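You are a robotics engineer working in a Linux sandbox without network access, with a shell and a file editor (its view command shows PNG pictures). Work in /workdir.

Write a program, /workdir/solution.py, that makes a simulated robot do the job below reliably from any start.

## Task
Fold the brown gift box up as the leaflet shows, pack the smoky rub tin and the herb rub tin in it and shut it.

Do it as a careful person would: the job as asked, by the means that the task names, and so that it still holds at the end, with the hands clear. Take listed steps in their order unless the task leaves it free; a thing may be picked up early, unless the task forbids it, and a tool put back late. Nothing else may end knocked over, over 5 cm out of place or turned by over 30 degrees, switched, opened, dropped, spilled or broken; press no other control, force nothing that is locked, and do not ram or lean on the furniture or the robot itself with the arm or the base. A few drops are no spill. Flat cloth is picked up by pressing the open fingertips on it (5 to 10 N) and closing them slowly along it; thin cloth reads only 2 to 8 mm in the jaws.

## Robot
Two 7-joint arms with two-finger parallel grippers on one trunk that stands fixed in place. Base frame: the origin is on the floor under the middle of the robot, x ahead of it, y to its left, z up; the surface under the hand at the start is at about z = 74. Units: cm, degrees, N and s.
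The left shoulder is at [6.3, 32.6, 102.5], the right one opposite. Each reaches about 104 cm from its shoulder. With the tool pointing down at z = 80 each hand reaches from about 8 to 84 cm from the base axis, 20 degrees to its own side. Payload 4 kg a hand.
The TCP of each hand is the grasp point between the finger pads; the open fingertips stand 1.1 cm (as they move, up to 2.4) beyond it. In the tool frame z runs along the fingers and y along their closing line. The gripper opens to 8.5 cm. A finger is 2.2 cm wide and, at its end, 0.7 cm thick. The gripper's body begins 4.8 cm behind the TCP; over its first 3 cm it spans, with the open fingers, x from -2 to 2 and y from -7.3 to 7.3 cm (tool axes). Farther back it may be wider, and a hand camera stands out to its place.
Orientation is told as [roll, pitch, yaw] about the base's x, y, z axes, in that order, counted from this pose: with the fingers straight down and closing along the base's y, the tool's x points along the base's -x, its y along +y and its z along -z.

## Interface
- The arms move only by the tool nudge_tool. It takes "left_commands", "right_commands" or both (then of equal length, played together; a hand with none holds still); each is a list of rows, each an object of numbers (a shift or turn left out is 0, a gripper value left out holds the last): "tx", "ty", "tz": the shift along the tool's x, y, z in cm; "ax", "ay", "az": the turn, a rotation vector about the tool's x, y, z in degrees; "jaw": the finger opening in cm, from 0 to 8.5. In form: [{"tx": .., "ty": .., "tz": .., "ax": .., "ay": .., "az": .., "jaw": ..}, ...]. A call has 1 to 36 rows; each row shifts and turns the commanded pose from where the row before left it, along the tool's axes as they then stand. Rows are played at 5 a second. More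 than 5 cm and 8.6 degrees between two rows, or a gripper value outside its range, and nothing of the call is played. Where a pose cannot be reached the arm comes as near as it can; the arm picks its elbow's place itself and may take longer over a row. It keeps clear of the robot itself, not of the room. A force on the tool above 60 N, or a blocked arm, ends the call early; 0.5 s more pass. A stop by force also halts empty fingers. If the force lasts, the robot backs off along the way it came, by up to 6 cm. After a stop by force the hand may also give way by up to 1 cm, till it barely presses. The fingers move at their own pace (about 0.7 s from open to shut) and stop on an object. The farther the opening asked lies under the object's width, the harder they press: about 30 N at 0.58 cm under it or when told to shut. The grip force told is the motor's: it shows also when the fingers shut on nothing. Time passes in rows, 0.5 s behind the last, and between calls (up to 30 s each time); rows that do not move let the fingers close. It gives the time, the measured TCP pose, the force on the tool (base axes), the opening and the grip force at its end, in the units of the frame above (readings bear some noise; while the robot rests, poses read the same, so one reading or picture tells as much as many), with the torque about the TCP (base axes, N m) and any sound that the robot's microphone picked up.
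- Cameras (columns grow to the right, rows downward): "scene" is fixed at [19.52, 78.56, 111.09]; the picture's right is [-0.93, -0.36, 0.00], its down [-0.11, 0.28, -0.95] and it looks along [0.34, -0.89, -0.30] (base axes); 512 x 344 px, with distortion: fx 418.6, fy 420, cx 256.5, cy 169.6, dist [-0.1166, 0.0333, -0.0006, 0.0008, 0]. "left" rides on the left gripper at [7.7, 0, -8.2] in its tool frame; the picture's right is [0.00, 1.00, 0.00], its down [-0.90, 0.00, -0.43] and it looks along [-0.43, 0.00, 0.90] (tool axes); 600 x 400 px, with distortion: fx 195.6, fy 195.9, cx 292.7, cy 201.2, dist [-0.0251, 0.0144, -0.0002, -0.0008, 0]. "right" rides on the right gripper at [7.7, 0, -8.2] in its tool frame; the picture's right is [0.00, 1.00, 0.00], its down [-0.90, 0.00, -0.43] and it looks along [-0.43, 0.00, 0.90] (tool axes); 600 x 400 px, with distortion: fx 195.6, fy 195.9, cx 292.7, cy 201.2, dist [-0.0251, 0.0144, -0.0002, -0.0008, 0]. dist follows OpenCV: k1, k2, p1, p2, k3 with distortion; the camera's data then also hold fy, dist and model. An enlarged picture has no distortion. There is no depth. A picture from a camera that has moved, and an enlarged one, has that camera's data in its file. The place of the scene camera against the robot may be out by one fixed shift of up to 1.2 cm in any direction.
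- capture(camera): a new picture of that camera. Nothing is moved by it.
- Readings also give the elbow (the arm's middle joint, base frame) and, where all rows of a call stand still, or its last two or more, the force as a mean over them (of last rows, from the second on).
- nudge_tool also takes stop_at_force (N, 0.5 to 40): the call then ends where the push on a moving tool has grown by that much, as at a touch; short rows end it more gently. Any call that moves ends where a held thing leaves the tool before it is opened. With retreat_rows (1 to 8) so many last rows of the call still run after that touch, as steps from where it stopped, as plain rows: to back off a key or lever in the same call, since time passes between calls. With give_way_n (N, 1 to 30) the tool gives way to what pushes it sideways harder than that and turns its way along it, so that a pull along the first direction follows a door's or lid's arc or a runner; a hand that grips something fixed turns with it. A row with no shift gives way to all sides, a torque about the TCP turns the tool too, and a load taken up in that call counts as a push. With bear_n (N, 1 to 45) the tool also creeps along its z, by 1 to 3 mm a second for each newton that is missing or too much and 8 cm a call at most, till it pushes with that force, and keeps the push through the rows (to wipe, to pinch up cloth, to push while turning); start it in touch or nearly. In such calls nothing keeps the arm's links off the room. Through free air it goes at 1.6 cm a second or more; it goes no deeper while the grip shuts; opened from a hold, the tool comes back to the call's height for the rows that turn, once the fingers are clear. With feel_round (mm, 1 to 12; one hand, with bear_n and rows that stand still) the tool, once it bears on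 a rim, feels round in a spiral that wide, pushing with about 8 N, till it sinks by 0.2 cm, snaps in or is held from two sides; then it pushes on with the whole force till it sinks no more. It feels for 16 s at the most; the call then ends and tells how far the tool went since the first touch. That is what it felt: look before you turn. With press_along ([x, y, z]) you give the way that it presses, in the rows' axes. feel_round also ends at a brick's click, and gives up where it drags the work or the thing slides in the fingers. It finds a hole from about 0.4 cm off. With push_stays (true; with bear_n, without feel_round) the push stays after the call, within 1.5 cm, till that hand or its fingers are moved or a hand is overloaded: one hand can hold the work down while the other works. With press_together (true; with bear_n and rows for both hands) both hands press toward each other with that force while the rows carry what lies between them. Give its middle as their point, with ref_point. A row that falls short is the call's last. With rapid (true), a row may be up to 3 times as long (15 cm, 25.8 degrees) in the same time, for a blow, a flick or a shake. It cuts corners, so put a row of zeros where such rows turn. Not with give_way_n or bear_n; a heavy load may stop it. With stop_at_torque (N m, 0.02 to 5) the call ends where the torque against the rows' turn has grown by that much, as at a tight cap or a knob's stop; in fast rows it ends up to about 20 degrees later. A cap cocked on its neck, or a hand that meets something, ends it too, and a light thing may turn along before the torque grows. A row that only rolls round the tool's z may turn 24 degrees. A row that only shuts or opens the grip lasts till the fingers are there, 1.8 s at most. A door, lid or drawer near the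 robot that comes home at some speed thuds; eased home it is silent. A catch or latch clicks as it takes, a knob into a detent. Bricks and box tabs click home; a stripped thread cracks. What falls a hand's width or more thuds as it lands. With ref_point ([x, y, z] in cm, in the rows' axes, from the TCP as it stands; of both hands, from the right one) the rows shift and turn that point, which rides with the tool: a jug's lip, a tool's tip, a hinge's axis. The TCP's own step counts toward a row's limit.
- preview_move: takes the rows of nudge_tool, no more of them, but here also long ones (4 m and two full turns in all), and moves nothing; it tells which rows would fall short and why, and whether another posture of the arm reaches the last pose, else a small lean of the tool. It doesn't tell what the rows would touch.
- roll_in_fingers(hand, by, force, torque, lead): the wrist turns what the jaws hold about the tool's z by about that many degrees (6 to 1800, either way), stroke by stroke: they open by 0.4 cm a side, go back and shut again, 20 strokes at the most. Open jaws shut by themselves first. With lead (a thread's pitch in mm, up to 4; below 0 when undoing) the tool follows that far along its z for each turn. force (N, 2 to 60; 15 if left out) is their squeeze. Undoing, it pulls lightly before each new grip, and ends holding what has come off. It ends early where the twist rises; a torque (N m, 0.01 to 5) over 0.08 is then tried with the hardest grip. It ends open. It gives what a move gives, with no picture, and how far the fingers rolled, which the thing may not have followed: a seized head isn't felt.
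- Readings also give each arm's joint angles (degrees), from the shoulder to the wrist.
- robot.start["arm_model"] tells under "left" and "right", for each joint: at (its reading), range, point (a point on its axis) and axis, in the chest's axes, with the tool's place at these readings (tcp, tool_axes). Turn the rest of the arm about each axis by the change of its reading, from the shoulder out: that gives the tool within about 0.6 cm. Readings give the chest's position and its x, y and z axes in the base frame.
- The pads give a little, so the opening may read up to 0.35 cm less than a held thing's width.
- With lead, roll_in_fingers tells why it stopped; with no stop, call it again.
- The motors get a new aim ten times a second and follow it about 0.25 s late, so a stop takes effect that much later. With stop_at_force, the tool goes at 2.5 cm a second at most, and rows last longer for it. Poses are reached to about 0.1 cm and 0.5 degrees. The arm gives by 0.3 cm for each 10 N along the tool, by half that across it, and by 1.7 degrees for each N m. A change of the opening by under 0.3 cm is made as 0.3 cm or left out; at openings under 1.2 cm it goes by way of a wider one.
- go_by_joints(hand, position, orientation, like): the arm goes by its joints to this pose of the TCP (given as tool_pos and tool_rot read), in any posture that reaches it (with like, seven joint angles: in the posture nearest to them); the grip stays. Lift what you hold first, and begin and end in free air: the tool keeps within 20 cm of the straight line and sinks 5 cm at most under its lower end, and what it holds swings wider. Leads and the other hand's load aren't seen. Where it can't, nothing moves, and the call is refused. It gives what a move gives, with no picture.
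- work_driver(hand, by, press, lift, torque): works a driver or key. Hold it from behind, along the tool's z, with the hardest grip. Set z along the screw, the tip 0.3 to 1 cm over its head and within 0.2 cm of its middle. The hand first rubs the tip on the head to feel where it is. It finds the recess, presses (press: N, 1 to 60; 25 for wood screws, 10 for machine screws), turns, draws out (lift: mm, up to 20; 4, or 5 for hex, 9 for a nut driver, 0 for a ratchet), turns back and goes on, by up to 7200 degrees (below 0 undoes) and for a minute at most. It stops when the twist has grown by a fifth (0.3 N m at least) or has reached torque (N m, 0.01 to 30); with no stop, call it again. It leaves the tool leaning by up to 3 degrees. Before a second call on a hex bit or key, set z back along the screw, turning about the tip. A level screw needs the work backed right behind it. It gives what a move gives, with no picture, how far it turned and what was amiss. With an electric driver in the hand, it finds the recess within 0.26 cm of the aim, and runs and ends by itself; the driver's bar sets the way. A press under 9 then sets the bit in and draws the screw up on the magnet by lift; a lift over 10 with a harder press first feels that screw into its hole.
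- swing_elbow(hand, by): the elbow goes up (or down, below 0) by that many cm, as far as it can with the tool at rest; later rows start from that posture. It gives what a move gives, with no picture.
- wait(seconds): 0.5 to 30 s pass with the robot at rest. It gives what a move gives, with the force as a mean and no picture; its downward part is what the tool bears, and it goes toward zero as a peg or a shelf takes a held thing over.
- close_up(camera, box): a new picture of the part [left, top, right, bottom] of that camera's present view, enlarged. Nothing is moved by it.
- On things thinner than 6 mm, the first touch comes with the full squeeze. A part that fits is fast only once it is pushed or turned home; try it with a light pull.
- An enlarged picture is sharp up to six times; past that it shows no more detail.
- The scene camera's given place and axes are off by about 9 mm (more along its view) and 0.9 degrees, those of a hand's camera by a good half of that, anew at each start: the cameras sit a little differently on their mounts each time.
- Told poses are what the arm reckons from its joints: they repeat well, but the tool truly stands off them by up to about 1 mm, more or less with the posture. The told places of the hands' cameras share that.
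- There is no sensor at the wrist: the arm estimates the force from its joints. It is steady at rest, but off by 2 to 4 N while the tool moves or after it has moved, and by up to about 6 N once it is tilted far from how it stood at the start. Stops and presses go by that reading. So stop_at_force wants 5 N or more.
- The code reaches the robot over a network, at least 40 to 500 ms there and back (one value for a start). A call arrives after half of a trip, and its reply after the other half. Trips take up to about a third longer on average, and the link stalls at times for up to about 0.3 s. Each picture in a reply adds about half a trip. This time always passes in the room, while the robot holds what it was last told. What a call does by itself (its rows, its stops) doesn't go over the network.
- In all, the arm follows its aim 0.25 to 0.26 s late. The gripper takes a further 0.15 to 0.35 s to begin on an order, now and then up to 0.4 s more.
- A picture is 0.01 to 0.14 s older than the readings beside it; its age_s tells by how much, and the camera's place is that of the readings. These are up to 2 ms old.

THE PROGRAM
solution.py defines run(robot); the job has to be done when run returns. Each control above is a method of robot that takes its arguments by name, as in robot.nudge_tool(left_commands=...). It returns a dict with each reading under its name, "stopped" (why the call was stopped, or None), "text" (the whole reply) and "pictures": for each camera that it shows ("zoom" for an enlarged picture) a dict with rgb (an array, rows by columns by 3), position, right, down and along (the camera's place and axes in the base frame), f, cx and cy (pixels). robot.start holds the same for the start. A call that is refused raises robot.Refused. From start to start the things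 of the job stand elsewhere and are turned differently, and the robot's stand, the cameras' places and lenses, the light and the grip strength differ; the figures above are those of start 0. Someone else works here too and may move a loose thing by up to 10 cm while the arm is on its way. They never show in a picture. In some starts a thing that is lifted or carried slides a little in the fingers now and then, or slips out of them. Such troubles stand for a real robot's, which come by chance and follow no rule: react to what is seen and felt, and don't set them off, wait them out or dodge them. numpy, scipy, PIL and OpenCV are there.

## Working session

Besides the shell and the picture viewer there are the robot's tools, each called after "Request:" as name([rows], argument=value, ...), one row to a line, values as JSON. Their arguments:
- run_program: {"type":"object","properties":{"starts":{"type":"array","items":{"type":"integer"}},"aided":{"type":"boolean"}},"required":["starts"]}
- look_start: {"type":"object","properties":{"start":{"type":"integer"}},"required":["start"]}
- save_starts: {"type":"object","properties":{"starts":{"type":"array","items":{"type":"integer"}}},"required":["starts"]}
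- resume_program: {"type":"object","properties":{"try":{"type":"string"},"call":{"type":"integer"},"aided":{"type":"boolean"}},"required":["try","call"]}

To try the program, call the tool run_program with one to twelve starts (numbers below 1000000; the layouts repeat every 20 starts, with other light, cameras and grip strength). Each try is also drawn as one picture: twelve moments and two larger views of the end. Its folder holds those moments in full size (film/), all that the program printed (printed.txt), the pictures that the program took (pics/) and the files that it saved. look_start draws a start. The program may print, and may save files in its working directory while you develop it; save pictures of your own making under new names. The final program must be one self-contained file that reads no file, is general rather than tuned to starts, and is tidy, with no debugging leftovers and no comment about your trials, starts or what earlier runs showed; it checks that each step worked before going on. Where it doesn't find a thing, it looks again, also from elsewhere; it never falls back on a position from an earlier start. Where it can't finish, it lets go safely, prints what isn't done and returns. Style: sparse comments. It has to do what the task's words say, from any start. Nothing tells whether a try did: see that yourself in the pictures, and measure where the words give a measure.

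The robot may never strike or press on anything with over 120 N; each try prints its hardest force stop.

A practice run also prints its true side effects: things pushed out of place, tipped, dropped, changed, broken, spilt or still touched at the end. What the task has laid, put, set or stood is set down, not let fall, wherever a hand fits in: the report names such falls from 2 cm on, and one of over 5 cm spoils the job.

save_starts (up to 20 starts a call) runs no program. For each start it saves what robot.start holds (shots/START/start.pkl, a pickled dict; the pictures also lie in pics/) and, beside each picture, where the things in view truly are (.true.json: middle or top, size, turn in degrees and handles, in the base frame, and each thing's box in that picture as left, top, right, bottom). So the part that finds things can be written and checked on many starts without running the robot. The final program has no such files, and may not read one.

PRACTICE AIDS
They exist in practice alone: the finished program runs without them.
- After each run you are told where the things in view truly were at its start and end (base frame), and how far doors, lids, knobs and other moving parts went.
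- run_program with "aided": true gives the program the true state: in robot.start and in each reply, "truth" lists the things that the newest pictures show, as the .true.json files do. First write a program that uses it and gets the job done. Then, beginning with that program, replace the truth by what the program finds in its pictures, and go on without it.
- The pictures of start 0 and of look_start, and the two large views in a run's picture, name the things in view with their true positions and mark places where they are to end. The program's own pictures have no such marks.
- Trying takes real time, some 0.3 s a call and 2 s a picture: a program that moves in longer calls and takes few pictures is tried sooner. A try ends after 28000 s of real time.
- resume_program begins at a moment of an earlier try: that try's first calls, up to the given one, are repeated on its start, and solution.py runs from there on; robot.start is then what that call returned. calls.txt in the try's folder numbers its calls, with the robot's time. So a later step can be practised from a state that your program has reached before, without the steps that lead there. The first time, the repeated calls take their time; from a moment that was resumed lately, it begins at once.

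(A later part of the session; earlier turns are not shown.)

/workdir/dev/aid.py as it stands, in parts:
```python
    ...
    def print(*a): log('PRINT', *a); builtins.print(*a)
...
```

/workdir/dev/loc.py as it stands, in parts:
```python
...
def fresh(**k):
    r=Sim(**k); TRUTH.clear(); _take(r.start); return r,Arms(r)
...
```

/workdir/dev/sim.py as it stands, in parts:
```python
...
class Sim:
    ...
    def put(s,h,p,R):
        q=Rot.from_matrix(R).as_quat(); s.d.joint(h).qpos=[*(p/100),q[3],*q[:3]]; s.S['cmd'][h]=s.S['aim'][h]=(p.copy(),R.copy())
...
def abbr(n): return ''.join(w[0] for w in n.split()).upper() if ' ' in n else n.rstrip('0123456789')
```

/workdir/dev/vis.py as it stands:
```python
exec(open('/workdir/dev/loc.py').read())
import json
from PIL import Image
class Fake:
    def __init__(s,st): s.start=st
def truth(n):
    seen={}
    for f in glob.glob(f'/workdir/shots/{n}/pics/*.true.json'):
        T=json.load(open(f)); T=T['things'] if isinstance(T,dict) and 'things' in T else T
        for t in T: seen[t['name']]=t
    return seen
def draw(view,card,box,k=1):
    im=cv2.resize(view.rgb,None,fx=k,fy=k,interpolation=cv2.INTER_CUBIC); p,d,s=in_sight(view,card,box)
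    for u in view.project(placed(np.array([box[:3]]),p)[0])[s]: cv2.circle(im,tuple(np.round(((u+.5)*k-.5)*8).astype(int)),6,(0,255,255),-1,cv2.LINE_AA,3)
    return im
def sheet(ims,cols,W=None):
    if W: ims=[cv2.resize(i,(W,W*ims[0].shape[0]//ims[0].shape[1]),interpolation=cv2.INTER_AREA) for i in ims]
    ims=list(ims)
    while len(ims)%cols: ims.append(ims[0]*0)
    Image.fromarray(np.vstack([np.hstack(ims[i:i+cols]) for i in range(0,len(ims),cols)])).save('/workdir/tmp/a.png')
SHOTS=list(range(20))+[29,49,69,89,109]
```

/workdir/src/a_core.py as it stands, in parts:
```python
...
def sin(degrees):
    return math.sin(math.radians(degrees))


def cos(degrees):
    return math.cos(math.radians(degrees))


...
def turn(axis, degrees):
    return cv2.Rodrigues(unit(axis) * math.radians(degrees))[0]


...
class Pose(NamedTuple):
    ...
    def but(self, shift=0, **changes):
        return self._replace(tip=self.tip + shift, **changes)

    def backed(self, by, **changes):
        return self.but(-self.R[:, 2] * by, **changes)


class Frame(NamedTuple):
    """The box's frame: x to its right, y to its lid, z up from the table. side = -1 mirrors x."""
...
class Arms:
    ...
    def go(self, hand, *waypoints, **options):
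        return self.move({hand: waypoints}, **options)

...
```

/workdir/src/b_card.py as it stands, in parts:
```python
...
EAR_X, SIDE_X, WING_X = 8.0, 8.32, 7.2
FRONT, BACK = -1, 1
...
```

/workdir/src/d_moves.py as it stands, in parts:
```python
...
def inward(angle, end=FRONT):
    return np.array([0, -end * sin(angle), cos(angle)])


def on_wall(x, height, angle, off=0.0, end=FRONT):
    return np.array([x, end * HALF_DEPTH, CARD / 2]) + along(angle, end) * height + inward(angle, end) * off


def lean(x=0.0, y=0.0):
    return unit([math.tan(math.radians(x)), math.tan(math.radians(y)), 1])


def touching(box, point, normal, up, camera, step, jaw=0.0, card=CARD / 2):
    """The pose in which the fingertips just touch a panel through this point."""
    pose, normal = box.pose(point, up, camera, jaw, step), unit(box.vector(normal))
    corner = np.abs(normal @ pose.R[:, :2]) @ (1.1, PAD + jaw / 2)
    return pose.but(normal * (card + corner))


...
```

```bash
cd /workdir; cat dev/fake.py dev/smoke.py dev/mk.sh dev/loc.py; sed -n 95,229p dev/sim.py | cut -c1-220
```

```text
"""Runs the whole job in the local model, with the truth for eyes."""
exec(open('/workdir/dev/vis.py').read())
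def setup(n, **kw):
    global BENCH
    st=pickle.load(open(f'/workdir/shots/{n}/start.pkl','rb')); a=Arms(Fake(st)); T=truth(n); b=T['brown gift box']; b=Frame(*b['centre'][:2],b['yaw'])
    BENCH=Bench([View(st['pictures'][h],np.zeros(6),a.spheres()) for h in HANDS],b)
    TRUTH.clear(); r=Sim(box=b[:3],tins=[T[k+' rub tin']['centre'][:2] for k in TINS],**kw); _take(r.start); return r
class Blind:
    def sees(s,p): return [False]
Eyes.view=lambda s,h,r=None:Blind()
def _sv(s):
    s.box=true_frame(); s.bench=BENCH; t=s.box.point((0,5,0)); s.eyes.look_again(t,1); s.eyes.look(t)
Job.survey=_sv
locate=lambda v,b,be,ex:(true_frame(),true_folds(),1)
find_tin=lambda v,name,*a:tin_at(name)+(0,0,1.2)
best_frame=lambda v,c,b,*a:true_frame()
match=lambda *a:1
def _lk(s,*ex):
    _look(s,*ex); log('== look',s.arms.reading['t'],s.arms.robot.hits()); STATES.append((state(s),s.arms.robot.save(),s.arms.robot.o))
STATES=[]; Job.look=_lk
if __name__=='__main__' and len(sys.argv)>1:
    n=int(sys.argv[1]); r=setup(n); run(r); pickle.dump(STATES,open(f'/workdir/tmp/full{n}.pk','wb'))
def job_at(n, t):
    st, save, o = min(pickle.load(open(f'/workdir/tmp/full{n}.pk','rb')), key=lambda s: abs(s[0]['t']-t))
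    r=Sim(**o); r.load(save); TRUTH.clear(); _take(r.start); job=Job(r); load_state(job, st); return r, job
"""solution.py against the local model, with one start's pictures: only to catch errors in the code."""
import sys,os,pickle,runpy,numpy as np; sys.path.insert(0,'/workdir/dev'); os.makedirs('/workdir/tmp/smoke',exist_ok=True); os.chdir('/workdir/tmp/smoke')
for f in os.listdir('.'): os.remove(f)
from sim import Sim
st=pickle.load(open('/workdir/shots/17/start.pkl','rb'))
class R(Sim):
    def capture(s,camera): return {'pictures':st['pictures'],'text':'','truth':s.reply()['truth']}
r=R(box=(43.9,5,272),tins=((46.6,32),(39.4,-22.8))); r.start['pictures']=st['pictures']
G={}; exec(compile(open('/workdir/solution.py').read(),'solution.py','exec'),G)
G['View'].sees=lambda s,p:np.ones(len(p),bool) if len(p)>1 else [False]
if 'tin_at' in G:
    f=G['_find']; G['_find']=lambda v,n,*a:(f(v,n,*a),G['tin_at'](n)+(0,0,1.2))[1]
    l=G['_locate']; G['_locate']=lambda v,b,be,ex:(G['true_frame'](),G['true_folds'](),1) if not np.allclose(b[:2],(44,5),atol=1) else l(v,b,be,ex)
G['run'](r)
#!/bin/bash
cd /workdir; cat src/*.py dev/aid.py "$@" > solution.py; python3 -m py_compile solution.py && rm -rf __pycache__
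import sys,time,os,glob,pickle; sys.path.insert(0,'/workdir/dev'); os.chdir('/workdir/tmp')
from sim import Sim
LOCAL=True
for _f in sorted(glob.glob('/workdir/src/*.py'))+['/workdir/dev/aid.py']: exec(compile(open(_f).read(),_f,'exec'))
def fresh(**k):
    r=Sim(**k); TRUTH.clear(); _take(r.start); return r,Arms(r)
def keep(r,a,name): pickle.dump((r.save(),{h:tuple(a.aim[h]) for h in HANDS},r.o),open(f'/workdir/tmp/{name}.pk','wb'))
def again(name,**k):
    s,aim,o=pickle.load(open(f'/workdir/tmp/{name}.pk','rb')); o.update(k); r=Sim(**o); r.load(s); _take(r.start); a=Arms(r)
    a.aim={h:Pose(*aim[h]) for h in HANDS}; a.wanted=dict(a.aim); return r,a
        th=s.d.qpos[s.qa]; r=s.S['rest']; deg=np.degrees(th)
        g=lambda d:np.radians(np.interp(d,[13,134,150,163,175],[0,67,77,83,86],left=0))
        up=np.where(deg>13,g(deg),np.minimum(0,th-math.radians(45))); dn=np.where(deg<-13,-g(-deg),np.maximum(0,th+math.radians(30)))
        up[1]+=np.radians(np.interp(deg[1],[150,163],[0,11])); r[:]=np.minimum(np.maximum(r,up),dn)
        M=s.S.setdefault('most',np.zeros(len(r))); M[:]=np.maximum(M,np.maximum(np.abs(th),np.abs(r)*1.75+.23)); el=np.maximum(.23,M-g(np.degrees(M)))
        s.m.jnt_stiffness[s.ja]=s.ty/el; s.m.qpos_spring[s.qa]=r
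    def run(s,T,targets=None):
        m,d,S=s.m,s.d,s.S; n=max(1,round(T/.005)); fr={h:S['cmd'][h] for h in H}; j0=dict(S['jaw'])
        tg={h:(targets or {}).get(h,(*fr[h],j0[h])) for h in H}
        rv={h:Rot.from_matrix(fr[h][1].T@tg[h][1]).as_rotvec() for h in H}
        e=np.zeros(3); qq=np.zeros(4); qa=np.zeros(4)
        for i in range(n):
            u=(i+1)/n
            for h in H:
                c=S['aim'][h]; p=fr[h][0]+(tg[h][0]-fr[h][0])*u; R=fr[h][1]@cv2.Rodrigues(rv[h]*u)[0]; k=.005/.12
                p=c[0]+(p-c[0])*k; R=c[1]@cv2.Rodrigues(cv2.Rodrigues(c[1].T@R)[0]*k)[0]; S['aim'][h]=(p,R)
                J=d.joint(h); Rm=d.body(h).xmat.reshape(3,3); err=p/100-J.qpos[:3]
                F=Rm@(np.array([3000,3000,2300])*(Rm.T@err)); S['F'][h]=-F
                tq=34*cv2.Rodrigues(R@Rm.T)[0].ravel()
                d.body(h).xfrc_applied=[*(F-150*J.qvel[:3]),*(tq-1.0*(Rm@J.qvel[3:]))]
                Q=S.setdefault('jq'+h,[]); Q.append(tg[h][2]); want=Q.pop(0) if len(Q)>50 else Q[0]
                S['jawaim'][h]+=(want-S['jawaim'][h])*.005/.08; S['jawpos'][h]+=np.clip(S['jawaim'][h]-S['jawpos'][h],-.06,.06)
                A,B=d.joint(h+'ad'),d.joint(h+'bd'); q=(A.qpos[0]+B.qpos[0])/2; w=jaw_of(q); arm=(3.7*math.sin(q)+4.4*math.cos(q))/100
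                S['jawpos'][h]=max(S['jawpos'][h],w-1.0); want=S['jawpos'][h]-(.6 if S['jawpos'][h]<.05 else 0)
                g=np.clip((w-want)*90,-s.o['grip'],s.o['grip']); S['F'][h+'g']=g
                if w<-.2: g=min(g,(w+.3)*200)
                A.qfrc_applied=B.qfrc_applied=g*arm
            s.creases()
            for side,sg in(('left',-1),('right',1)):
                b=d.body(side+' inner wall'); fl=d.body('floor'); Rf=fl.xmat.reshape(3,3)
                pw=b.xpos+b.xmat.reshape(3,3)@[sg*.2003,0,0]; t=Rf.T@(pw-fl.xpos)*100
                if side not in S['latch'] and abs(abs(t[0])-7.62)<.2 and t[2]<.06: S['latch'][side]=1; S['sound']='click'
                if side in S['latch']:
                    if t[2]>.3: del S['latch'][side]; S['sound']='unlatched'; b.xfrc_applied=0; fl.xfrc_applied=0
                    F=Rf@np.array([0,0,-min(8,max(0,t[2]+.02)*80)]); S['latch'][side]=(F,pw)
                    if t[2]>.3: del S['latch'][side]
            d.body('floor').xfrc_applied=0
            for side,(F,pw) in S['latch'].items():
                b=d.body(side+' inner wall'); b.xfrc_applied=[*F,*np.cross(pw-b.xipos,F)]; fl.xfrc_applied-=np.r_[F,np.cross(pw-fl.xipos,F)]
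            mujoco.mj_step(m,d,5)
            if i%10==9: s.note()
        for h in H: S['cmd'][h]=tg[h][:2]; S['jaw'][h]=tg[h][2]
    def note(s):
        fo=np.zeros(6); d=s.d
        for n,a in zip(s.names,np.degrees(d.qpos[s.qa])): sp=s.S['span'][n]; sp[0]=min(sp[0],a); sp[1]=max(sp[1],a)
        for i,(a,b) in enumerate(d.contact.geom):
            a,b=s.gn[a],s.gn[b]
            if '_' in b and '_' not in a: a,b=b,a
            if '_' in a:
                mujoco.mj_contactForce(s.m,d,i,fo)
                k=a[0].upper()+a.split('_')[1]+':'+(b if '_' in b else abbr(b)); s.S['hits'][k]=max(s.S['hits'].get(k,0),fo[0])
    def hits(s):
        t=' '.join(f'{k}={v:.0f}' for k,v in s.S['hits'].items() if v>.15 and not (k[1:4]=='pad' and k.endswith(':FW') and v<30)); s.S['hits']={}; return t
    def reply(s,stopped=None):
        r={'t':round(s.d.time,1),'stopped':stopped,'text':'','pictures':{},'chest position':[0,0,102.47],'chest axes':np.eye(3).tolist()}
        for h in H:
            p,R=s.pose(h); r[h+'_tool_pos']=np.round(p,2).tolist(); r[h+'_tool_rot']=np.round(Rot.from_matrix(R@R0).as_euler('xyz',degrees=True),1).tolist()
            r[h+'_ft_force']=np.round(s.S['F'][h],1).tolist(); r[h+'_grip_width']=round(float(np.linalg.norm(s.d.site(h+'a').xpos-s.d.site(h+'b').xpos))*100,2); r[h+'_grasp_force']=round(abs(s.S['F'].get(h+'g',0)),1); r[
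            r[h+'_joint angles']=np.round(s.S['q'+h],1).tolist()
        if 'sound' in s.S: r['heard']=s.S.pop('sound')
        T=[]
        for n,k in(('brown gift box','floor'),('smoky rub tin',)*2,('herb rub tin',)*2):
            p,R=s.pose(k); T.append(dict(name=n,centre=np.round(p,2).tolist(),yaw=round(math.degrees(math.atan2(R[1,0],R[0,0])),1),tilt=round(math.degrees(math.acos(min(1,R[2,2]))))))
        r['truth']=T+[dict(name='brown gift box '+n,now=math.degrees(s.d.qpos[a])) for n,a in zip(s.names,s.qa)]
        return r
    def nudge_tool(s,left_commands=None,right_commands=None,stop_at_force=None,**kw):
        C={h:c for h,c in zip(H,(left_commands,right_commands)) if c}; n=len(next(iter(C.values()))); assert 1<=n<=36
        F0={h:s.S['F'][h].copy() for h in C}; stop=None
        for i in range(n):
            tg={}; T=.2
            for h,c in C.items():
                r=c[i]; p,R=s.S['cmd'][h]; t=np.array([r.get(k,0) for k in('tx','ty','tz')]); a=np.array([r.get(k,0) for k in('ax','ay','az')])
                if np.linalg.norm(t)>5 or (np.linalg.norm(a)>8.6 and (abs(a[0])+abs(a[1])>1e-3 or abs(a[2])>24)) or not 0<=r.get('jaw',0)<=8.5: raise Refused(str(r))
                tg[h]=(p+R@t,R@Rot.from_rotvec(a,degrees=True).as_matrix(),r.get('jaw',s.S['jaw'][h]))
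                if stop_at_force: T=max(T,np.linalg.norm(t)/2.5)
                if not t.any() and not a.any(): T=max(T,min(1.8,abs(tg[h][2]-s.S['jaw'][h])/12+.45*(tg[h][2]!=s.S['jaw'][h])))
            for h in C: s.track(h,*tg[h][:2])
            k=max(1,round(T/.1)) if stop_at_force else 1; fr=dict(s.S['cmd'])
            for j in range(1,k+1):
                s.run(T/k,{h:(fr[h][0]+(g[0]-fr[h][0])*j/k,g[1],g[2]) for h,g in tg.items()})
                if any(np.linalg.norm(s.S['F'][h])>60 or stop_at_force and np.linalg.norm(s.S['F'][h]-F0[h])>stop_at_force+2 for h in C): stop=f'force in row {i+1}'; break
            if stop:
                for h in H: s.S['cmd'][h]=s.pose(h)
                break
        s.run(.5); return s.reply(stop)
    def track(s,h,p,R):
        q,e,P=ARM[h].solve(s.S['q'+h],p,R); s.S['q'+h]=q; W=s.S['hits']; k=h[0].upper()
        if e>.3: W[k+'-UNREACH']=max(W.get(k+'-UNREACH',0),e)
        for j in range(7):
            if q[j]<ARM[h].rng[j,0]+3 or q[j]>ARM[h].rng[j,1]-3: W[f'{k}-LIMIT{j+1}']=abs(q[j])
        for j in (4,5,6):
            c=np.hypot(P[j][0],P[j][1])
            if c<24: W[k+'-TRUNK']=min(W.get(k+'-TRUNK',99),c)
    def wait(s,seconds): s.run(seconds); return s.reply()
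    def capture(s,camera): return s.reply()
    def go_by_joints(s,hand,position,orientation,like=None):
        s.put(hand,np.array(position,float),Rot.from_euler('xyz',orientation,degrees=True).as_matrix()@R0)
        s.S['q'+hand]=ARM[hand].solve(s.S['q'+hand] if like is None else like,*s.S['cmd'][hand],60)[0]
        s.run(1); return s.reply()
    def render(s,az,el,at=(0,0,4),half=17,W=390,Hh=300):
        p,R=s.pose('floor'); R=Rot.from_euler('z',math.atan2(R[1,0],R[0,0])).as_matrix(); c=(p+R@np.array(at,float))/100
        a,e=math.radians(az),math.radians(el); fw=-R@np.array([math.sin(a)*math.cos(e),-math.cos(a)*math.cos(e),math.sin(e)]); rt=R@np.array([math.cos(a),math.sin(a),0]); dn=np.cross(fw,rt)
        m,d=s.m,s.d; zb=np.full((Hh,W),1e9); im=np.full((Hh,W,3),235,np.uint8); ids=np.full((Hh,W),-1); k=W/2/(half/100); B=np.array([rt,dn,fw])
        if not hasattr(s,'hulls'):
            from scipy.spatial import ConvexHull
            s.hulls={}
            for g in range(1,m.ngeom):
                t,z=m.geom_type[g],m.geom_size[g]
                if t==7: i=m.geom_dataid[g]; V=m.mesh_vert[m.mesh_vertadr[i]:][:m.mesh_vertnum[i]].astype(float)
                elif t==6: V=np.array([[x,y,w] for x in(-1,1) for y in(-1,1) for w in(-1,1)])*z
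                else: V=np.array([[z[0]*math.cos(u),z[0]*math.sin(u),w*z[1]] for u in np.arange(14)*math.pi/7 for w in(-1,1)])
                hl=ConvexHull(V); s.hulls[g]=(V,hl.simplices,hl.equations[:,:3])
        y0=int(Hh/2+k*((np.array([c[0],c[1],.74])-c)@dn))
        if el<3: im[y0:]=205
        for g,(V,F,N) in s.hulls.items():
            Rg=d.geom_xmat[g].reshape(3,3); Q=(V@Rg.T+d.geom_xpos[g]-c)@B.T*k+[W/2,Hh/2,0]; Nn=N@Rg.T@B.T
            for tri,n in zip(F,Nn):
                if n[2]>-1e-3: continue
                q=Q[tri]; x0,y0=np.maximum(np.floor(q.min(0)[:2]).astype(int),0); x1,y1=np.minimum(np.ceil(q.max(0)[:2]).astype(int)+1,(W,Hh))
                if x1<=x0 or y1<=y0: continue
                mk=np.zeros((y1-y0,x1-x0),np.uint8); cv2.fillConvexPoly(mk,np.round((q[:,:2]-[x0,y0])*16).astype(np.int32),1,8,4)
                z=np.clip(q[0,2]-(n[0]*(np.arange(x0,x1)-q[0,0])[None]+n[1]*(np.arange(y0,y1)-q[0,1])[:,None])/n[2],q[:,2].min(),q[:,2].max())
                w=(mk>0)&(z<zb[y0:y1,x0:x1]); zb[y0:y1,x0:x1][w]=z[w]; ids[y0:y1,x0:x1][w]=m.geom_bodyid[g]
                im[y0:y1,x0:x1][w]=np.clip(m.geom_rgba[g,:3]*255*(.62+.55*(n@[-.35,-.5,-.79])),0,255)
        ed=(ids!=np.roll(ids,1,0))|(ids!=np.roll(ids,1,1)); im[ed]=im[ed]//3
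        return im
    def snap(s,tag,views=((25,25),),**kw):
        for v in views:
            im=s.render(*v,**kw); cv2.putText(im,str(tag),(4,14),0,.5,(200,0,0),1); s.snaps.append(im)
    def sheet(s,cols=4):
        I=list(s.snaps)
        if not I: return
        while len(I)%cols: I.append(I[0]*0+255)
        Image.fromarray(np.vstack([np.hstack(I[i:i+cols]) for i in range(0,len(I),cols)])).save('/workdir/tmp/a.png')
def abbr(n): return ''.join(w[0] for w in n.split()).upper() if ' ' in n else n.rstrip('0123456789')
```

```bash
cd /workdir; cat src/c_eyes.py
```

```text
class View:
    """A picture without distortion. error is its camera's shift and turn on the mount, shared by that camera's pictures."""

    def __init__(self, picture, error, spheres):
        self.K = np.array([[picture['f'], 0, picture['cx']], [0, picture.get('fy', picture['f']), picture['cy']], [0, 0, 1]])
        self.size = picture['rgb'].shape[1::-1]
        maps = cv2.initUndistortRectifyMap(self.K, np.array(picture.get('dist', np.zeros(5)), float), None, self.K, self.size, cv2.CV_32FC1)
        self.rgb = cv2.remap(picture['rgb'], *maps, cv2.INTER_CUBIC, borderMode=cv2.BORDER_REPLICATE)
        self.told_axes, self.told_place = np.array([picture[k] for k in ('right', 'down', 'along')]), np.array(picture['position'])
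        self.error, self.spheres = error, spheres
        logs = np.log(cv2.GaussianBlur(self.rgb.astype(np.float32), (0, 0), 0.8) + 12)
        self.warmth, self.redness = logs[..., 0] - logs[..., 2], logs[..., 0] - logs[..., 1]
        self.lightness = logs.mean(2)
        gy, gx = np.gradient(np.dstack([self.lightness, 2 * self.warmth]), axis=(0, 1))
        self.tensor = np.dstack([(gx * gx).sum(2), (gy * gy).sum(2), (gx * gy).sum(2)])
        xx, yy, xy = self.tensor.transpose(2, 0, 1)
        self.grain = np.dstack([yy - xx, -2 * xy]) / (xx + yy + 0.05 ** 2)[..., None]

    @property
    def place(self):
        return self.told_place + self.error[:3] @ self.told_axes

    def project(self, points):
        lens = self.K @ cv2.Rodrigues(np.radians(self.error[3:]))[0] @ self.told_axes
        q = (points - self.place.astype(points.dtype)) @ lens.T.astype(points.dtype)
        return q[..., :2] / np.maximum(q[..., 2:], 1e-3)

    def sees(self, points):
        """Which points are in the picture and not behind the robot."""
        pixels, (centres, radii) = self.project(points), self.spheres
        rays, to_centres = points - self.place, centres - self.place
        lengths = np.linalg.norm(rays, axis=1)[:, None]
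        ahead = rays / lengths @ to_centres.T
        hidden = ((to_centres ** 2).sum(1) - ahead ** 2 < radii ** 2) & (ahead > 0) & (ahead < lengths) & (np.linalg.norm(to_centres, axis=1) > radii + 0.5)
        return ((pixels > 4) & (pixels < np.subtract(self.size, 5))).all(1) & ~hidden.any(1)

    def heading(self, points, directions):
        pixels = self.project(points)
        step = self.project(points + directions * 0.1) - pixels
        return pixels, step / (np.linalg.norm(step, axis=-1, keepdims=True) + 1e-9)

    def agreement(self, points, directions, blur):
        """How well edges in the picture run along these lines, from -1 to 1. Rows of lines in, rows of numbers out."""
        pixels, heading = self.heading(points.astype(np.float32), directions.astype(np.float32))
        grain = sample(cv2.GaussianBlur(self.grain, (0, 0), blur) if blur else self.grain, pixels)
        u, v = heading[..., 0], heading[..., 1]
        return grain[..., 0] * (u * u - v * v) + grain[..., 1] * 2 * u * v

    def nearest_edges(self, points, directions, reach):
        """Where the picture's edges cross the normals of these lines: pixels, normals and weights."""
        pixels, heading = self.heading(points, directions)
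        normals, steps = heading[:, ::-1] * (1, -1), np.arange(-reach, reach + 0.1, 0.25)
        tensor = sample(self.tensor, pixels[:, None] + normals[:, None] * steps[:, None])
        u, v = normals.T[..., None]
        strength = np.sqrt(np.maximum(tensor[..., 0] * u * u + tensor[..., 1] * v * v + 2 * tensor[..., 2] * u * v, 0))
        strength = ndimage.gaussian_filter1d(strength, 2, axis=1)
        best = (strength * (1 - 0.5 * (steps / reach) ** 2)).argmax(1)
        peak = strength[np.arange(len(best)), best]
        return pixels + normals * steps[best, None], normals, np.clip(peak / 0.06 - 0.3, 0, 1)


def sample(image, pixels):
    return cv2.remap(image, np.ascontiguousarray(pixels, np.float32), None, cv2.INTER_LINEAR)


def placed(frames, points, shift=True):
    """The same points in each of these frames, given as rows of x, y and yaw."""
    c, s = np.cos(np.radians(frames[:, 2:])), np.sin(np.radians(frames[:, 2:]))
    x, y, z = points.T
    return np.stack([c * x - s * y + frames[:, :1] * shift, s * x + c * y + frames[:, 1:2] * shift, z + TABLE * shift + 0 * c], -1)


def in_sight(view, card, box):
    points, directions, seen = card.edges(box.local(view.place))
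    return points, directions, seen & view.sees(placed(np.array([box[:3]]), points)[0])


def scores(views, card, box, frames, blur, most=1000, anywhere=False):
    """How well the card matches the pictures in each of these frames, which lie about the box unless it may be anywhere."""
    total, count = np.zeros(len(frames)), 0
    for view in views:
        points, directions, seen = card.edges(Z * 99) if anywhere else in_sight(view, card, box)
        chosen = np.flatnonzero(seen)[::max(1, round(seen.sum() / most))]
        if len(chosen):
            pixels = blur * view.K[0, 0] / np.linalg.norm(view.place - box.point((0, 0, 0)))
            for i in range(0, len(frames), 8000):
                part = frames[i:i + 8000].astype(np.float32)
                total[i:i + 8000] += view.agreement(placed(part, points[chosen]), placed(part, directions[chosen], False), pixels).sum(1)
            count += len(chosen)
    return total / max(count, 60)


def around(box, reach, step, swing, turn_step):
    shifts, turns = np.arange(-reach, reach + 0.01, step), np.arange(-swing, swing + 0.01, turn_step)
    return np.stack(np.meshgrid(shifts, shifts, turns), -1).reshape(-1, 3) + box[:3]


def best_frame(views, card, box, reach=1.5, swing=6):
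    for frames, blur in (((reach, 0.5, swing, 2), 0.3), ((0.4, 0.2, 2, 1), 0.12)):
        frames = around(box, *frames)
        box = Frame(*frames[scores(views, card, box, frames, blur, 200).argmax()])
    return box


def search(views, card, box, reach, swing, anywhere=False):
    """The frame in which the card matches best, from a rough search and a closer one about each of its peaks."""
    frames = around(box, reach, 1.25, swing, 5)
    rough, found = scores(views, card, box, frames, 0.65, 100, anywhere), []
    for _ in range(8):
        peak = frames[rough.argmax()]
        rough[(np.linalg.norm(frames[:, :2] - peak[:2], axis=1) < 3) & (np.abs(wrap(frames[:, 2] - peak[2])) < 12)] = -1
        found.append(best_frame(views, card, Frame(*peak)))
    return max(found, key=lambda frame: match(views, card, frame))


def match(views, card, box):
    return float(scores(views, card, box, np.array([box[:3]]), 0.08)[0])


def scan(views, folds, box, name, low, high):
    """The angle at which a crease matches the pictures best."""
    return max(np.arange(low, high + 1, 5), key=lambda angle: match(views, Card({**folds, name: angle}), box))


def fit(views, box, folds, names=(), errors=(), reaches=(3, 2, 1.5)):
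    """Fits the box's frame to the pictures' edges, and with it the named folds and the cameras' errors, in place."""
    for reach in reaches:
        card, frame, pairs = Card(folds), np.array([box[:3]]), []
        for view in views:
            points, directions, seen = in_sight(view, card, box)
            if seen.any():
                found = view.nearest_edges(placed(frame, points[seen])[0], placed(frame, directions[seen], False)[0], reach)
                pairs.append((view, seen, (points - card.points)[seen], *found))
        start = np.concatenate([box[:3], [folds[name] for name in names], *errors])
        usual = np.r_[start[:3 + len(names)], np.zeros(6 * len(errors))]
        firmness = np.r_[1, 1, 0.5, [0.2] * len(names), [3] * 6 * len(errors)]

        def misses(values):
            folds.update(zip(names, values[3:]))
            for error, new in zip(errors, values[3 + len(names):].reshape(-1, 6)):
                error[:] = new
            points = (Card(folds) if names else card).points
            gaps = [((view.project(placed(values[None, :3], points[seen] + face)[0]) - pixels) * normals).sum(1) * weights
                    for view, seen, face, pixels, normals, weights in pairs]
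            gaps = np.concatenate([*gaps, []])
            return np.r_[gaps / np.hypot(1, gaps / 1.5), (values - usual) * firmness]

        values = optimize.least_squares(misses, start, max_nfev=10).x
        misses(values)
        box = Frame(*values[:3])
    return box


def close(a, b, distance, swing):
    return math.dist(a[:2], b[:2]) < distance and abs(wrap(a.yaw - b.yaw)) < swing


def locate(views, box, before, outcomes):
    """The box's frame and folds after a step that has left the folds as before or as in one of the outcomes, and how well they match."""
    best, aim = (box, before, -1), outcomes[0]
    guesses = [{**before, **outcome} for outcome in outcomes] + [dict(before)] * bool(aim)
    for reach in (0, 12):
        for guess in guesses:
            folds = {**dict.fromkeys(aim, 0), **guess}
            frame = search(views, Card(folds), box, reach, 40) if reach else best_frame(views, Card(folds), box)
            for name, angle in aim.items():
                ends = angle, before.get(name, 0)
                folds[name] = scan(views, folds, frame, name, min(ends) - 10, max(ends) + 10)
            frame = fit(views, frame, folds, [name for name in folds if name in (*aim, 'front wall', 'back wall', 'lid')])
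            best = max(best, (frame, folds, match(views, Card(folds), frame)), key=lambda one: one[2])
        if best[2] > 0.42:
            break
    return best


def grid(low, high, step, z):
    x, y = np.mgrid[low[0]:high[0]:step, low[1]:high[1]:step]
    return np.dstack([x, y, np.full_like(x, z)])


def from_above(view, points, *images):
    """What the view shows at a grid of points, and where it shows them."""
    pixels = view.project(points)
    seen = view.sees(points[::3, ::3].reshape(-1, 3)).reshape(points[::3, ::3].shape[:2])
    return seen.repeat(3, 0).repeat(3, 1)[:points.shape[0], :points.shape[1]], *[sample(image, pixels) for image in images]


def label_in(view, name, low, high, step, z):
    """The best likeness of a tin's lid, a coloured disc in a bare rim: its score and place."""
    points = grid(np.subtract(low, 3), np.add(high, 3), step, z)
    colour = view.redness - 0.33 if name == 'smoky' else np.minimum(-view.redness, view.warmth - view.redness)
    seen, colour = from_above(view, points, colour)
    x, y = np.mgrid[-round(3 / step):round(3 / step) + 1, -round(3 / step):round(3 / step) + 1] * step
    radius, sector = np.hypot(x, y), np.arctan2(y, x) // (math.pi / 3) % 6
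    mean = lambda image, mask: cv2.filter2D(image.astype(np.float32), -1, (mask / mask.sum()).astype(np.float32), borderType=cv2.BORDER_CONSTANT)
    disc, rim = (radius > 1.2) & (radius < 2.05), (radius > 2.15) & (radius < 2.55)
    steps = np.array([mean(colour, disc & (sector == i)) - mean(colour, rim & (sector == i)) for i in range(6)])
    score = (steps.min(0) + steps.mean(0)) / 2 * (mean(seen, radius < 2.6) > 0.9) * (mean(colour, radius < 2) > 0.03)
    best = np.unravel_index(score.argmax(), score.shape)
    return float(score[best]), points[best]


def find_tin(views, name, near=(50, -8), reach=(38, 62), floor=TABLE):
    found = [(*label_in(view, name, np.subtract(near, reach), np.add(near, reach), 0.2, floor + TIN_HEIGHT), view) for view in views]
    score, place, view = max(found, key=lambda one: one[0])
    return label_in(view, name, place[:2] - 0.6, place[:2] + 0.6, 0.08, place[2])[1] if score > 0.09 else None


class Bench:
    """A map of the table: how far each place is from its edge, and from what stands on it."""
    LOW, HIGH, STEP = (5, -80), (110, 70), 0.5

    def __init__(self, views, box):
        points = grid(self.LOW, self.HIGH, self.STEP, TABLE)
        local = (points - box.point((0, 0, 0))) @ turn(Z, box.yaw)
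        blank = np.any([within(outline, local.reshape(-1, 3)) for _, outline in PANELS.values()], 0).reshape(points.shape[:2])
        blank = ndimage.binary_dilation(blank, iterations=3)
        near, free = ndimage.binary_dilation(blank, iterations=12) & ~blank, blank.copy()
        for view in views:
            seen, warmth, redness = from_above(view, points, view.warmth, view.redness)
            if (seen & near).sum() > 100:
                wood = seen & (warmth > 0.45 * np.percentile(warmth[seen & near], 70)) & (redness > 0.05)
                free |= ndimage.binary_propagation(near, mask=ndimage.binary_opening(wood, iterations=2)) & wood
        corners = cv2.boxPoints(cv2.minAreaRect(np.argwhere(ndimage.binary_opening(free & ~blank, iterations=2))[:, ::-1].astype(np.int32)))
        top = cv2.fillConvexPoly(np.zeros(free.shape, np.uint8), np.round(corners).astype(np.int32), 1) > 0
        standing = ndimage.binary_opening(top & ~free, iterations=8)
        standing = ndimage.binary_dilation(standing, iterations=8, mask=top & ~free)
        self.points = points
        self.inside = (ndimage.distance_transform_edt(np.pad(top, 1))[1:-1, 1:-1] - ndimage.distance_transform_edt(~top)) * self.STEP
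        self.clear = ndimage.distance_transform_edt(~(standing | (points[..., 0] < 14))) * self.STEP

    def at(self, field, points):
        cells = np.round((np.asarray(points)[..., :2] - self.LOW) / self.STEP).astype(int)
        return field[np.clip(cells[..., 0], 0, field.shape[0] - 1), np.clip(cells[..., 1], 0, field.shape[1] - 1)]
```

```bash
cd /workdir
sed -n 1,94p dev/sim.py | cut -c1-260; cat dev/vis.py | cut -c1-200 | head -12
```

```text
"""Own rough MuJoCo model of the blank and two floating hands, with the robot's API."""
import math, pickle, copy, numpy as np, mujoco, cv2
from scipy.spatial.transform import Rotation as Rot
from PIL import Image
from ik import ARM
R0=np.diag([-1.,1,-1]); H=('left','right')
def f(*a): return ' '.join(f'{x:.6g}' for b in a for x in np.ravel(b))
def panels():
    P={'floor':(None,None,None,[])}
    def rect(x0,x1,y0,y1): return [(x0,y0),(x1,y0),(x1,y1),(x0,y1)]
    P['floor'][3].append(rect(-7.33,7.33,-5.15,5.15))
    P['front wall']=('floor',(0,-5.15),(-1,0,0),[rect(-8,-1,-10.65,-5.15),rect(1,8,-10.65,-5.15),rect(-1,1,-9.7,-5.15)])
    P['back wall']=('floor',(0,5.15),(1,0,0),[rect(-8,8,5.15,10.65)])
    P['lid']=('back wall',(0,10.65),(1,0,0),[rect(-7.2,7.2,10.65,20.6)])
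    t=[(6.65,20.6),(6.65,23.2),(6.3,24.4),(5.6,25.1),(4.5,25.4)]
    P['tuck flap']=('lid',(0,20.6),(1,0,0),[t+[(-x,y) for x,y in t]])
    ear=[(8,5.45),(12.25,5.45),(12.65,5.85),(12.65,8.9),(10.15,10.3),(8,10.45)]
    wing=[(7.2,10.95),(7.9,11.05),(8.65,11.4),(9.4,12),(10.2,12.85),(11,13.95),(11.7,15.15),(11.7,18.45),(7.2,20)]
    for s,n in((1,'right'),(-1,'left')):
        m=lambda p,k=1:[(s*x,k*y) for x,y in p]; ax=(0,-s,0)
        P['floor'][3].extend([m(rect(7.33,8.32,1.1,5.15)),m(rect(7.33,8.32,-5.15,-1.1)),m(rect(7.9,8.32,-1.1,1.1))])
        P[n+' outer wall']=('floor',(s*8.32,0),ax,[m(rect(8.32,13.83,-5.3,5.3))])
        P[n+' wall top']=(n+' outer wall',(s*13.83,0),ax,[m(rect(13.83,14.52,-4.93,4.93))])
        P[n+' inner wall']=(n+' wall top',(s*14.52,0),ax,[m([(14.52,-4.9),(19.75,-4.65),(19.75,4.65),(14.52,4.9)]),m(rect(19.75,20.03,-1,1))])
        P[n+' front ear']=('front wall',(s*8,-8),ax,[m(ear,-1)])
        P[n+' back ear']=('back wall',(s*8,8),ax,[m(ear)])
        P[n+' lid wing']=('lid',(s*7.2,15),ax,[m(wing)])
    return P
CREASE={'front wall':16,'back wall':16,'lid':14.4,'tuck flap':13.3,'outer wall':10.3,'wall top':9.86,'inner wall':9.8,'front ear':5,'back ear':5,'lid wing':9}
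def build(o):
    P=panels(); meshes=[]
    def body(n):
        par,piv,ax,polys=P[n]; s=f'<body name="{n}">'
        s+='<freejoint name="box"/>' if par is None else f'<joint name="{n}" pos="{f(piv[0]/100,piv[1]/100,0)}" axis="{f(ax)}" range="-1.6 3.0" armature="2e-5" damping="0.002" stiffness="0.1"/>'
        for i,p in enumerate(polys):
            k=f'{n}{i}'; meshes.append(f'<mesh name="{k}" vertex="{f([[x/100,y/100,z] for x,y in p for z in(-.0015,.0015)])}"/>')
            s+=f'<geom name="{k}" type="mesh" mesh="{k}" density="170" friction="{o["card"]}" rgba=".72 .58 .38 1" contype="1" conaffinity="7"/>'
        return s+''.join(body(c) for c in P if P[c][0]==n)+'</body>'
    box=body('floor')
    def prism(name,pts,hx,extra=''):
        meshes.append(f'<mesh name="{name}" vertex="{f([[x,y/100,z/100] for y,z in pts for x in(-hx/100,hx/100)])}"/>')
        return f'<geom name="{name}" type="mesh" mesh="{name}" class="hand" {extra}/>'
    def link(name,a,b,r,hx): return prism(name,[(c[0]+r*math.cos(t),c[1]+r*math.sin(t)) for c in(a,b) for t in np.arange(8)*math.pi/4+.39],hx)
    hands='';eq='';act=''
    for h,ct in zip(H,(2,4)):
        s=f'<body name="{h}" gravcomp="1" childclass="{h}"><freejoint name="{h}"/><inertial pos="0 0 0" mass="2" diaginertia=".01 .01 .01"/>'
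        z0=-13.84
        g=lambda n,t,pos,size,x='':f'<geom name="{h}_{n}" type="{t}" pos="{f(np.array(pos)/100)}" size="{f(np.array(size)/100)}" {x}/>'
        s+=g('base','cylinder',(0,0,z0+2.8),(3.75,3.2))+g('palm','box',(0,0,z0+6.6),(1.9,3.0,.8))+g('wrist','cylinder',(0,0,-24),(4.4,10),'rgba=".8 .8 .8 1"')
        s+=g('cam','box',(7.9,0,-9.5),(1.6,1.6,1.5))+g('mount','box',(5,0,-11),(2.5,1,.6))+g('box2','box',(-5.2,0,-10),(1.4,1.8,2))+g('vis','box',(6,0,-16),(1.6,4.5,1.5),'rgba=".8 .8 .8 1"')
        soft=f'solimp="0.95 0.99 0.001" solref="{o["flex"]} 1"'; lim=soft.replace('solimp','solimplimit').replace('solref','solreflimit')
        I=lambda m,p:f'<inertial mass="{m}" pos="{f(np.array(p)/100)}" diaginertia="3e-6 3e-6 1e-6"/>'
        for k,q in(('a','1 0 0 0'),('b','0 0 0 1')):
            n=h+k; J=lambda j,x:f'<joint name="{n}{j}" axis="1 0 0" {x}/>'
            s+=f'<body quat="{q}" gravcomp="1"><body pos="{f(0,.0306,(z0+5.49)/100)}" gravcomp="1">'+J('d',f'range="0 .83" armature=".005" damping=".1" {lim}')+I(.009,(0,1.8,.1))+link(n+'_driver',(0,0),(3.15,-.37),.6,.5)
            s+=f'<body name="{n}c" pos="0 .0315 -.0037" gravcomp="1">'+J('c',f'range="-1.57 0" armature=".001" stiffness="{o["curl"]/2}" springref="2" damping=".01" {lim}')+I(.014,(0,.3,2.3))+link(n+'_coupler',(0,0),(.61,4.72),.6,1.3)+'</body></body>'
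            s+=f'<body pos="{f(0,.0132,(z0+6.09)/100)}" gravcomp="1">'+J('s','range="-.2967 .83" armature=".001" stiffness=".05" springref="2.62" damping=".00125"')+I(.022,(0,1.8,2.1))+link(n+'_spring',(0,0),(3.7,4.4),.6,1.9)
            s+=f'<body name="{n}f" pos="0 .037 .044" gravcomp="1">'+J('f',f'range="-.8727 .8727" armature=".001" {lim}')+I(.016,(0,.6,1))+prism(n+'_follower',[(-.5,-.3),(1.6,-1.2),(2.3,-.75),(2.2,-.2),(.55,3.4),(.3,3.75),(0,3.75)],.7)
            s+=f'<geom name="{n}_pad" type="box" pos="0 -.0035 .0351" size=".011 .004 .009375" friction="{o["pad"]}" priority="2" rgba=".35 .35 .35 1"/><geom name="{n}_pad2" type="box" pos="0 -.0035 .01635" size=".011 .004 .009375" friction="{o["pad"]-.1}" pri
            eq+=f'<connect body1="{n}f" body2="{n}c" anchor="0 .018 -.0065" {soft}/>'
        eq+=f'<joint joint1="{h}ad" joint2="{h}bd" {soft}/>'; hands+=s.replace(' class="hand"','')+'</body>'
    tins=''.join(f'<body name="{n}" pos="{f(np.array(p)/100,.752)}"><freejoint name="{n}"/><geom name="{n}" type="cylinder" size=".0255 .012" mass=".04" friction=".4" rgba="{c} 1" contype="1" conaffinity="7"/></body>' for n,p,c in zip(('smoky rub tin','herb ru
    return f'''<mujoco><compiler angle="radian" boundmass="1e-4" boundinertia="1e-8"/><option timestep="0.001" integrator="implicitfast" cone="elliptic" impratio="10"><flag multiccd="enable"/></option>
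<default><geom solref="0.004 1" solimp=".95 .99 .001"/>{"".join(f'<default class="{h}"><geom contype="{c}" conaffinity="{7-c}" rgba="{r}" friction=".5" density="1000"/></default>' for h,c,r in zip(H,(2,4),(".25 .3 .5 1",".5 .25 .25 1")))}</default>
<asset>{"".join(meshes)}</asset><worldbody><geom name="table" type="plane" pos="0 0 .74" size="2 2 .1" friction="{o["table"]}" rgba=".85 .8 .7 1" contype="1" conaffinity="7"/>{box}{tins}{hands}</worldbody><equality>{eq}</equality></mujoco>''',P
def jaw_of(q): return 2*(1.32+3.7*math.cos(q)-4.4*math.sin(q)-.75)
QS=np.linspace(-.05,.95,200); JS=np.array([jaw_of(q) for q in QS])
class Refused(Exception): pass
class Sim:
    Refused=Refused
    def __init__(s,box=(42,0,-90),**kw):
        s.o=o=dict(flex=.02,curl=.5,card=.5,pad=.7,table=.6,tins=((60,40),(60,-40)),tau=.0072,grip=30,elastic=26); o.update(kw)
        xml,s.P=build(o); s.m=m=mujoco.MjModel.from_xml_string(xml); s.d=d=mujoco.MjData(m)
        q=Rot.from_euler('z',box[2],degrees=True).as_quat()
        d.joint('box').qpos=[box[0]/100,box[1]/100,.7415,q[3],*q[:3]]
        s.names=[n for n in s.P if n!='floor']; s.qa=np.array([m.joint(n).qposadr[0] for n in s.names]); s.ja=np.array([m.joint(n).id for n in s.names])
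        s.ty=np.array([CREASE[n.replace('left ','').replace('right ','')]*o['tau'] for n in s.names]); s.el=math.radians(o['elastic'])
        m.jnt_stiffness[s.ja]=s.ty/s.el
        s.S=dict(rest=np.zeros(len(s.names)),latch={},cmd={},aim={},jaw={},jawaim={},jawpos={},F={},hits={},span={n:[0,0] for n in s.names})
        for h,y in zip(H,(28,-28)):
            s.S['q'+h]=ARM[h].solve(ARM[h].at,np.array([42.,y,105.]),R0,40)[0]; s.put(h,np.array([42.,y,105.]),R0); s.S['jaw'][h]=s.S['jawaim'][h]=s.S['jawpos'][h]=8.5; s.S['F'][h]=np.zeros(3)
        st=pickle.load(open('/workdir/shots/17/start.pkl','rb')); s.model=st['arm_model']
        s.snaps=[]; s.gn=[m.geom(i).name for i in range(m.ngeom)]
        mujoco.mj_forward(m,d); s.start=s.reply(); s.start['arm_model']=s.model
    def set(s,**k):
        for n,v in k.items():
            i=[abbr(x) if ' ' in x else 'L' for x in s.names].index(n); s.S['rest'][i]=s.d.qpos[s.qa[i]]=math.radians(v); s.S['most'][i]=0
        s.run(.5)
    def save(s): return (s.d.qpos.copy(),s.d.qvel.copy(),s.d.time,copy.deepcopy(s.S))
    def load(s,k): s.d.qpos[:],s.d.qvel[:],s.d.time,s.S=k[0],k[1],k[2],copy.deepcopy(k[3]); s.creases(); mujoco.mj_forward(s.m,s.d); s.start=s.reply(); s.start['arm_model']=s.model
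    def put(s,h,p,R):
        q=Rot.from_matrix(R).as_quat(); s.d.joint(h).qpos=[*(p/100),q[3],*q[:3]]; s.S['cmd'][h]=s.S['aim'][h]=(p.copy(),R.copy())
    def pose(s,n): b=s.d.body(n); return b.xpos*100,b.xmat.reshape(3,3).copy()
    def creases(s):
exec(open('/workdir/dev/loc.py').read())
import json
from PIL import Image
class Fake:
    def __init__(s,st): s.start=st
def truth(n):
    seen={}
    for f in glob.glob(f'/workdir/shots/{n}/pics/*.true.json'):
        T=json.load(open(f)); T=T['things'] if isinstance(T,dict) and 'things' in T else T
        for t in T: seen[t['name']]=t
    return seen
def draw(view,card,box,k=1):
```

```bash
cd /workdir; cat > tmp/g1.py <<'E'
exec(open('/workdir/dev/loc.py').read())
import mujoco
from sim import abbr
r,a=fresh(box=(48,-2,-90)); m,d=r.m,r.d
def pose_card(**k):
    for n,v in k.items():
        i=[abbr(x) if ' ' in x else 'L' for x in r.names].index(n); d.qpos[r.qa[i]]=math.radians(v)
def shut(h):
    a.go(h,*[a.aim[h].but(jaw=0.)]*3)
shut('right')
def gaps(h,p,lim=.8):
    r.put(h,p.tcp,p.R); mujoco.mj_forward(m,d); out={}
    for g in range(m.ngeom):
        if r.gn[g].startswith(h) and '_' in r.gn[g]:
            for k in range(m.ngeom):
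                if '_' not in r.gn[k] and 'tin' not in r.gn[k]:
                    x=mujoco.mj_geomDistance(m,d,g,k,.02,None)*100
                    key=r.gn[g].split('_')[1]+':'+abbr(r.gn[k])
                    if x<lim: out[key]=min(out.get(key,9),round(x,2))
    return out
box=Frame(48,-2,-90)
def finger(angle,lx,ly,gap=0,roll=20,end=BACK,give=8):
    wall = 90 + give * min(0, cos(angle))
    point = on_wall(EAR_X + 3.6 * cos(angle), 1.5, wall, 3.6 * sin(angle), end)
    normal = X * sin(angle) - inward(wall, end) * cos(angle)
    up = lean(lx,ly)
    return touching(box, point + normal * gap, normal, up, turn(up, roll * box.side) @ -Y, 1)
if __name__=='__main__':
  for BW,L,E in ((80,-33,-44),(86,-31,-44),(80,-27,-36)):
    pose_card(BW=BW,L=L,RBE=E,FW=90); print(BW,L,E)
    for lx,ly,roll in ((45,20,20),(52,20,20),(45,10,20),(52,10,20),(52,10,0)):
        p=finger(-60,lx,ly,.8,roll); print('  ',lx,ly,roll,gaps('right',p),'| back4',gaps('right',p.backed(4)))
E
python3 tmp/g1.py
```

```text
shut1 1s box(48.0,-2.0,0.0) -90 t0 L:F0,0,0 w8.45 R:F0,0,0 w0.10  | 
80 -33 -44
   45 20 20 {'base:RLW': 0.68, 'palm:RLW': 0.49, 'driver:RLW': 0.07, 'coupler:RLW': -2.35, 'spring:RBE': 0.44, 'follower:RLW': 0.73, 'pad2:RBE': 0.32, 'follower:RBE': 0.72} | back4 {'coupler:RLW': 0.07, 'follower:RLW': 0.41, 'pad:RBE': 0.73}
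   52 20 20 {'driver:RLW': 0.53, 'coupler:RLW': -1.2, 'spring:RBE': 0.37, 'follower:RLW': 0.77, 'follower:RBE': 0.44, 'pad:RBE': 0.73, 'pad2:RBE': 0.03} | back4 {'pad:RBE': 0.52}
   45 10 20 {'palm:RLW': 0.16, 'coupler:RLW': -2.4, 'spring:RBE': 0.32, 'follower:RLW': 0.26, 'follower:RBE': 0.28, 'pad:RBE': 0.66, 'pad2:RBE': -0.11} | back4 {'coupler:RLW': 0.04, 'follower:RLW': 0.08, 'pad:RBE': 0.47}
   52 10 20 {'coupler:RLW': -1.34, 'spring:RBE': 0.25, 'follower:RLW': 0.41, 'follower:RBE': 0.0, 'pad:RBE': 0.56, 'pad2:RBE': -0.37} | back4 {'pad:RBE': 0.35}
   52 10 0 {'driver:RLW': -0.01, 'coupler:RLW': -1.32, 'spring:RBE': 0.23, 'follower:RBE': -0.16, 'pad:RBE': 0.43, 'pad2:RBE': -0.54} | back4 {'pad:RBE': 0.34}
86 -31 -44
   45 20 20 {'driver:RLW': -0.98, 'coupler:RLW': -1.55, 'spring:RBE': 0.33, 'pad2:RBE': 0.6} | back4 {'coupler:RLW': 0.76, 'pad:RBE': 0.77}
   52 20 20 {'driver:RLW': -0.53, 'coupler:RLW': -0.54, 'spring:RBE': 0.3, 'follower:RBE': 0.74, 'pad2:RBE': 0.29} | back4 {'pad:RBE': 0.51}
   45 10 20 {'palm:RLW': 0.77, 'driver:RLW': -0.32, 'coupler:RLW': -2.06, 'spring:RBE': 0.11, 'follower:RBE': 0.54, 'pad2:RBE': 0.14} | back4 {'coupler:RLW': 0.37, 'follower:RLW': 0.64, 'pad:RBE': 0.37}
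   52 10 20 {'driver:RLW': 0.02, 'coupler:RLW': -0.84, 'spring:RBE': 0.18, 'follower:RBE': 0.37, 'pad:RBE': 0.73, 'pad2:RBE': -0.12} | back4 {'pad:RBE': 0.21}
   52 10 0 {'driver:RLW': -0.34, 'coupler:RLW': -0.93, 'spring:RBE': 0.07, 'follower:RBE': 0.21, 'pad2:RBE': -0.19, 'pad:RBE': 0.61} | back4 {'pad:RBE': 0.16}
80 -27 -36
   45 20 20 {'driver:RLW': -0.6, 'coupler:RLW': -2.03, 'spring:RBE': 0.34} | back4 {'coupler:RLW': 0.4, 'follower:RLW': 0.0}
   52 20 20 {'palm:RLW': 0.0, 'driver:RLW': -0.07, 'coupler:RLW': -0.91, 'spring:RBE': 0.22, 'pad2:RBE': 0.0} | back4 {'coupler:RLW': 0.0, 'pad:RBE': 0.68}
   45 10 20 {'palm:RLW': 0.46, 'driver:RLW': 0.37, 'coupler:RLW': -2.26, 'spring:RBE': 0.04, 'follower:RLW': 0.53, 'pad2:RBE': 0.46} | back4 {'coupler:RLW': 0.18, 'follower:RLW': 0.32, 'pad:RBE': 0.55}
   52 10 20 {'driver:RLW': 0.68, 'coupler:RLW': -1.12, 'spring:RBE': 0.01, 'follower:RLW': 0.65, 'follower:RBE': 0.59, 'pad2:RBE': 0.2} | back4 {'pad:RBE': 0.25}
   52 10 0 {'driver:RLW': -0.71, 'coupler:RLW': -1.22, 'spring:RBE': -0.08, 'pad2:RBE': 0.02, 'follower:RBE': 0.36} | back4 {'pad:RBE': 0.19}
```

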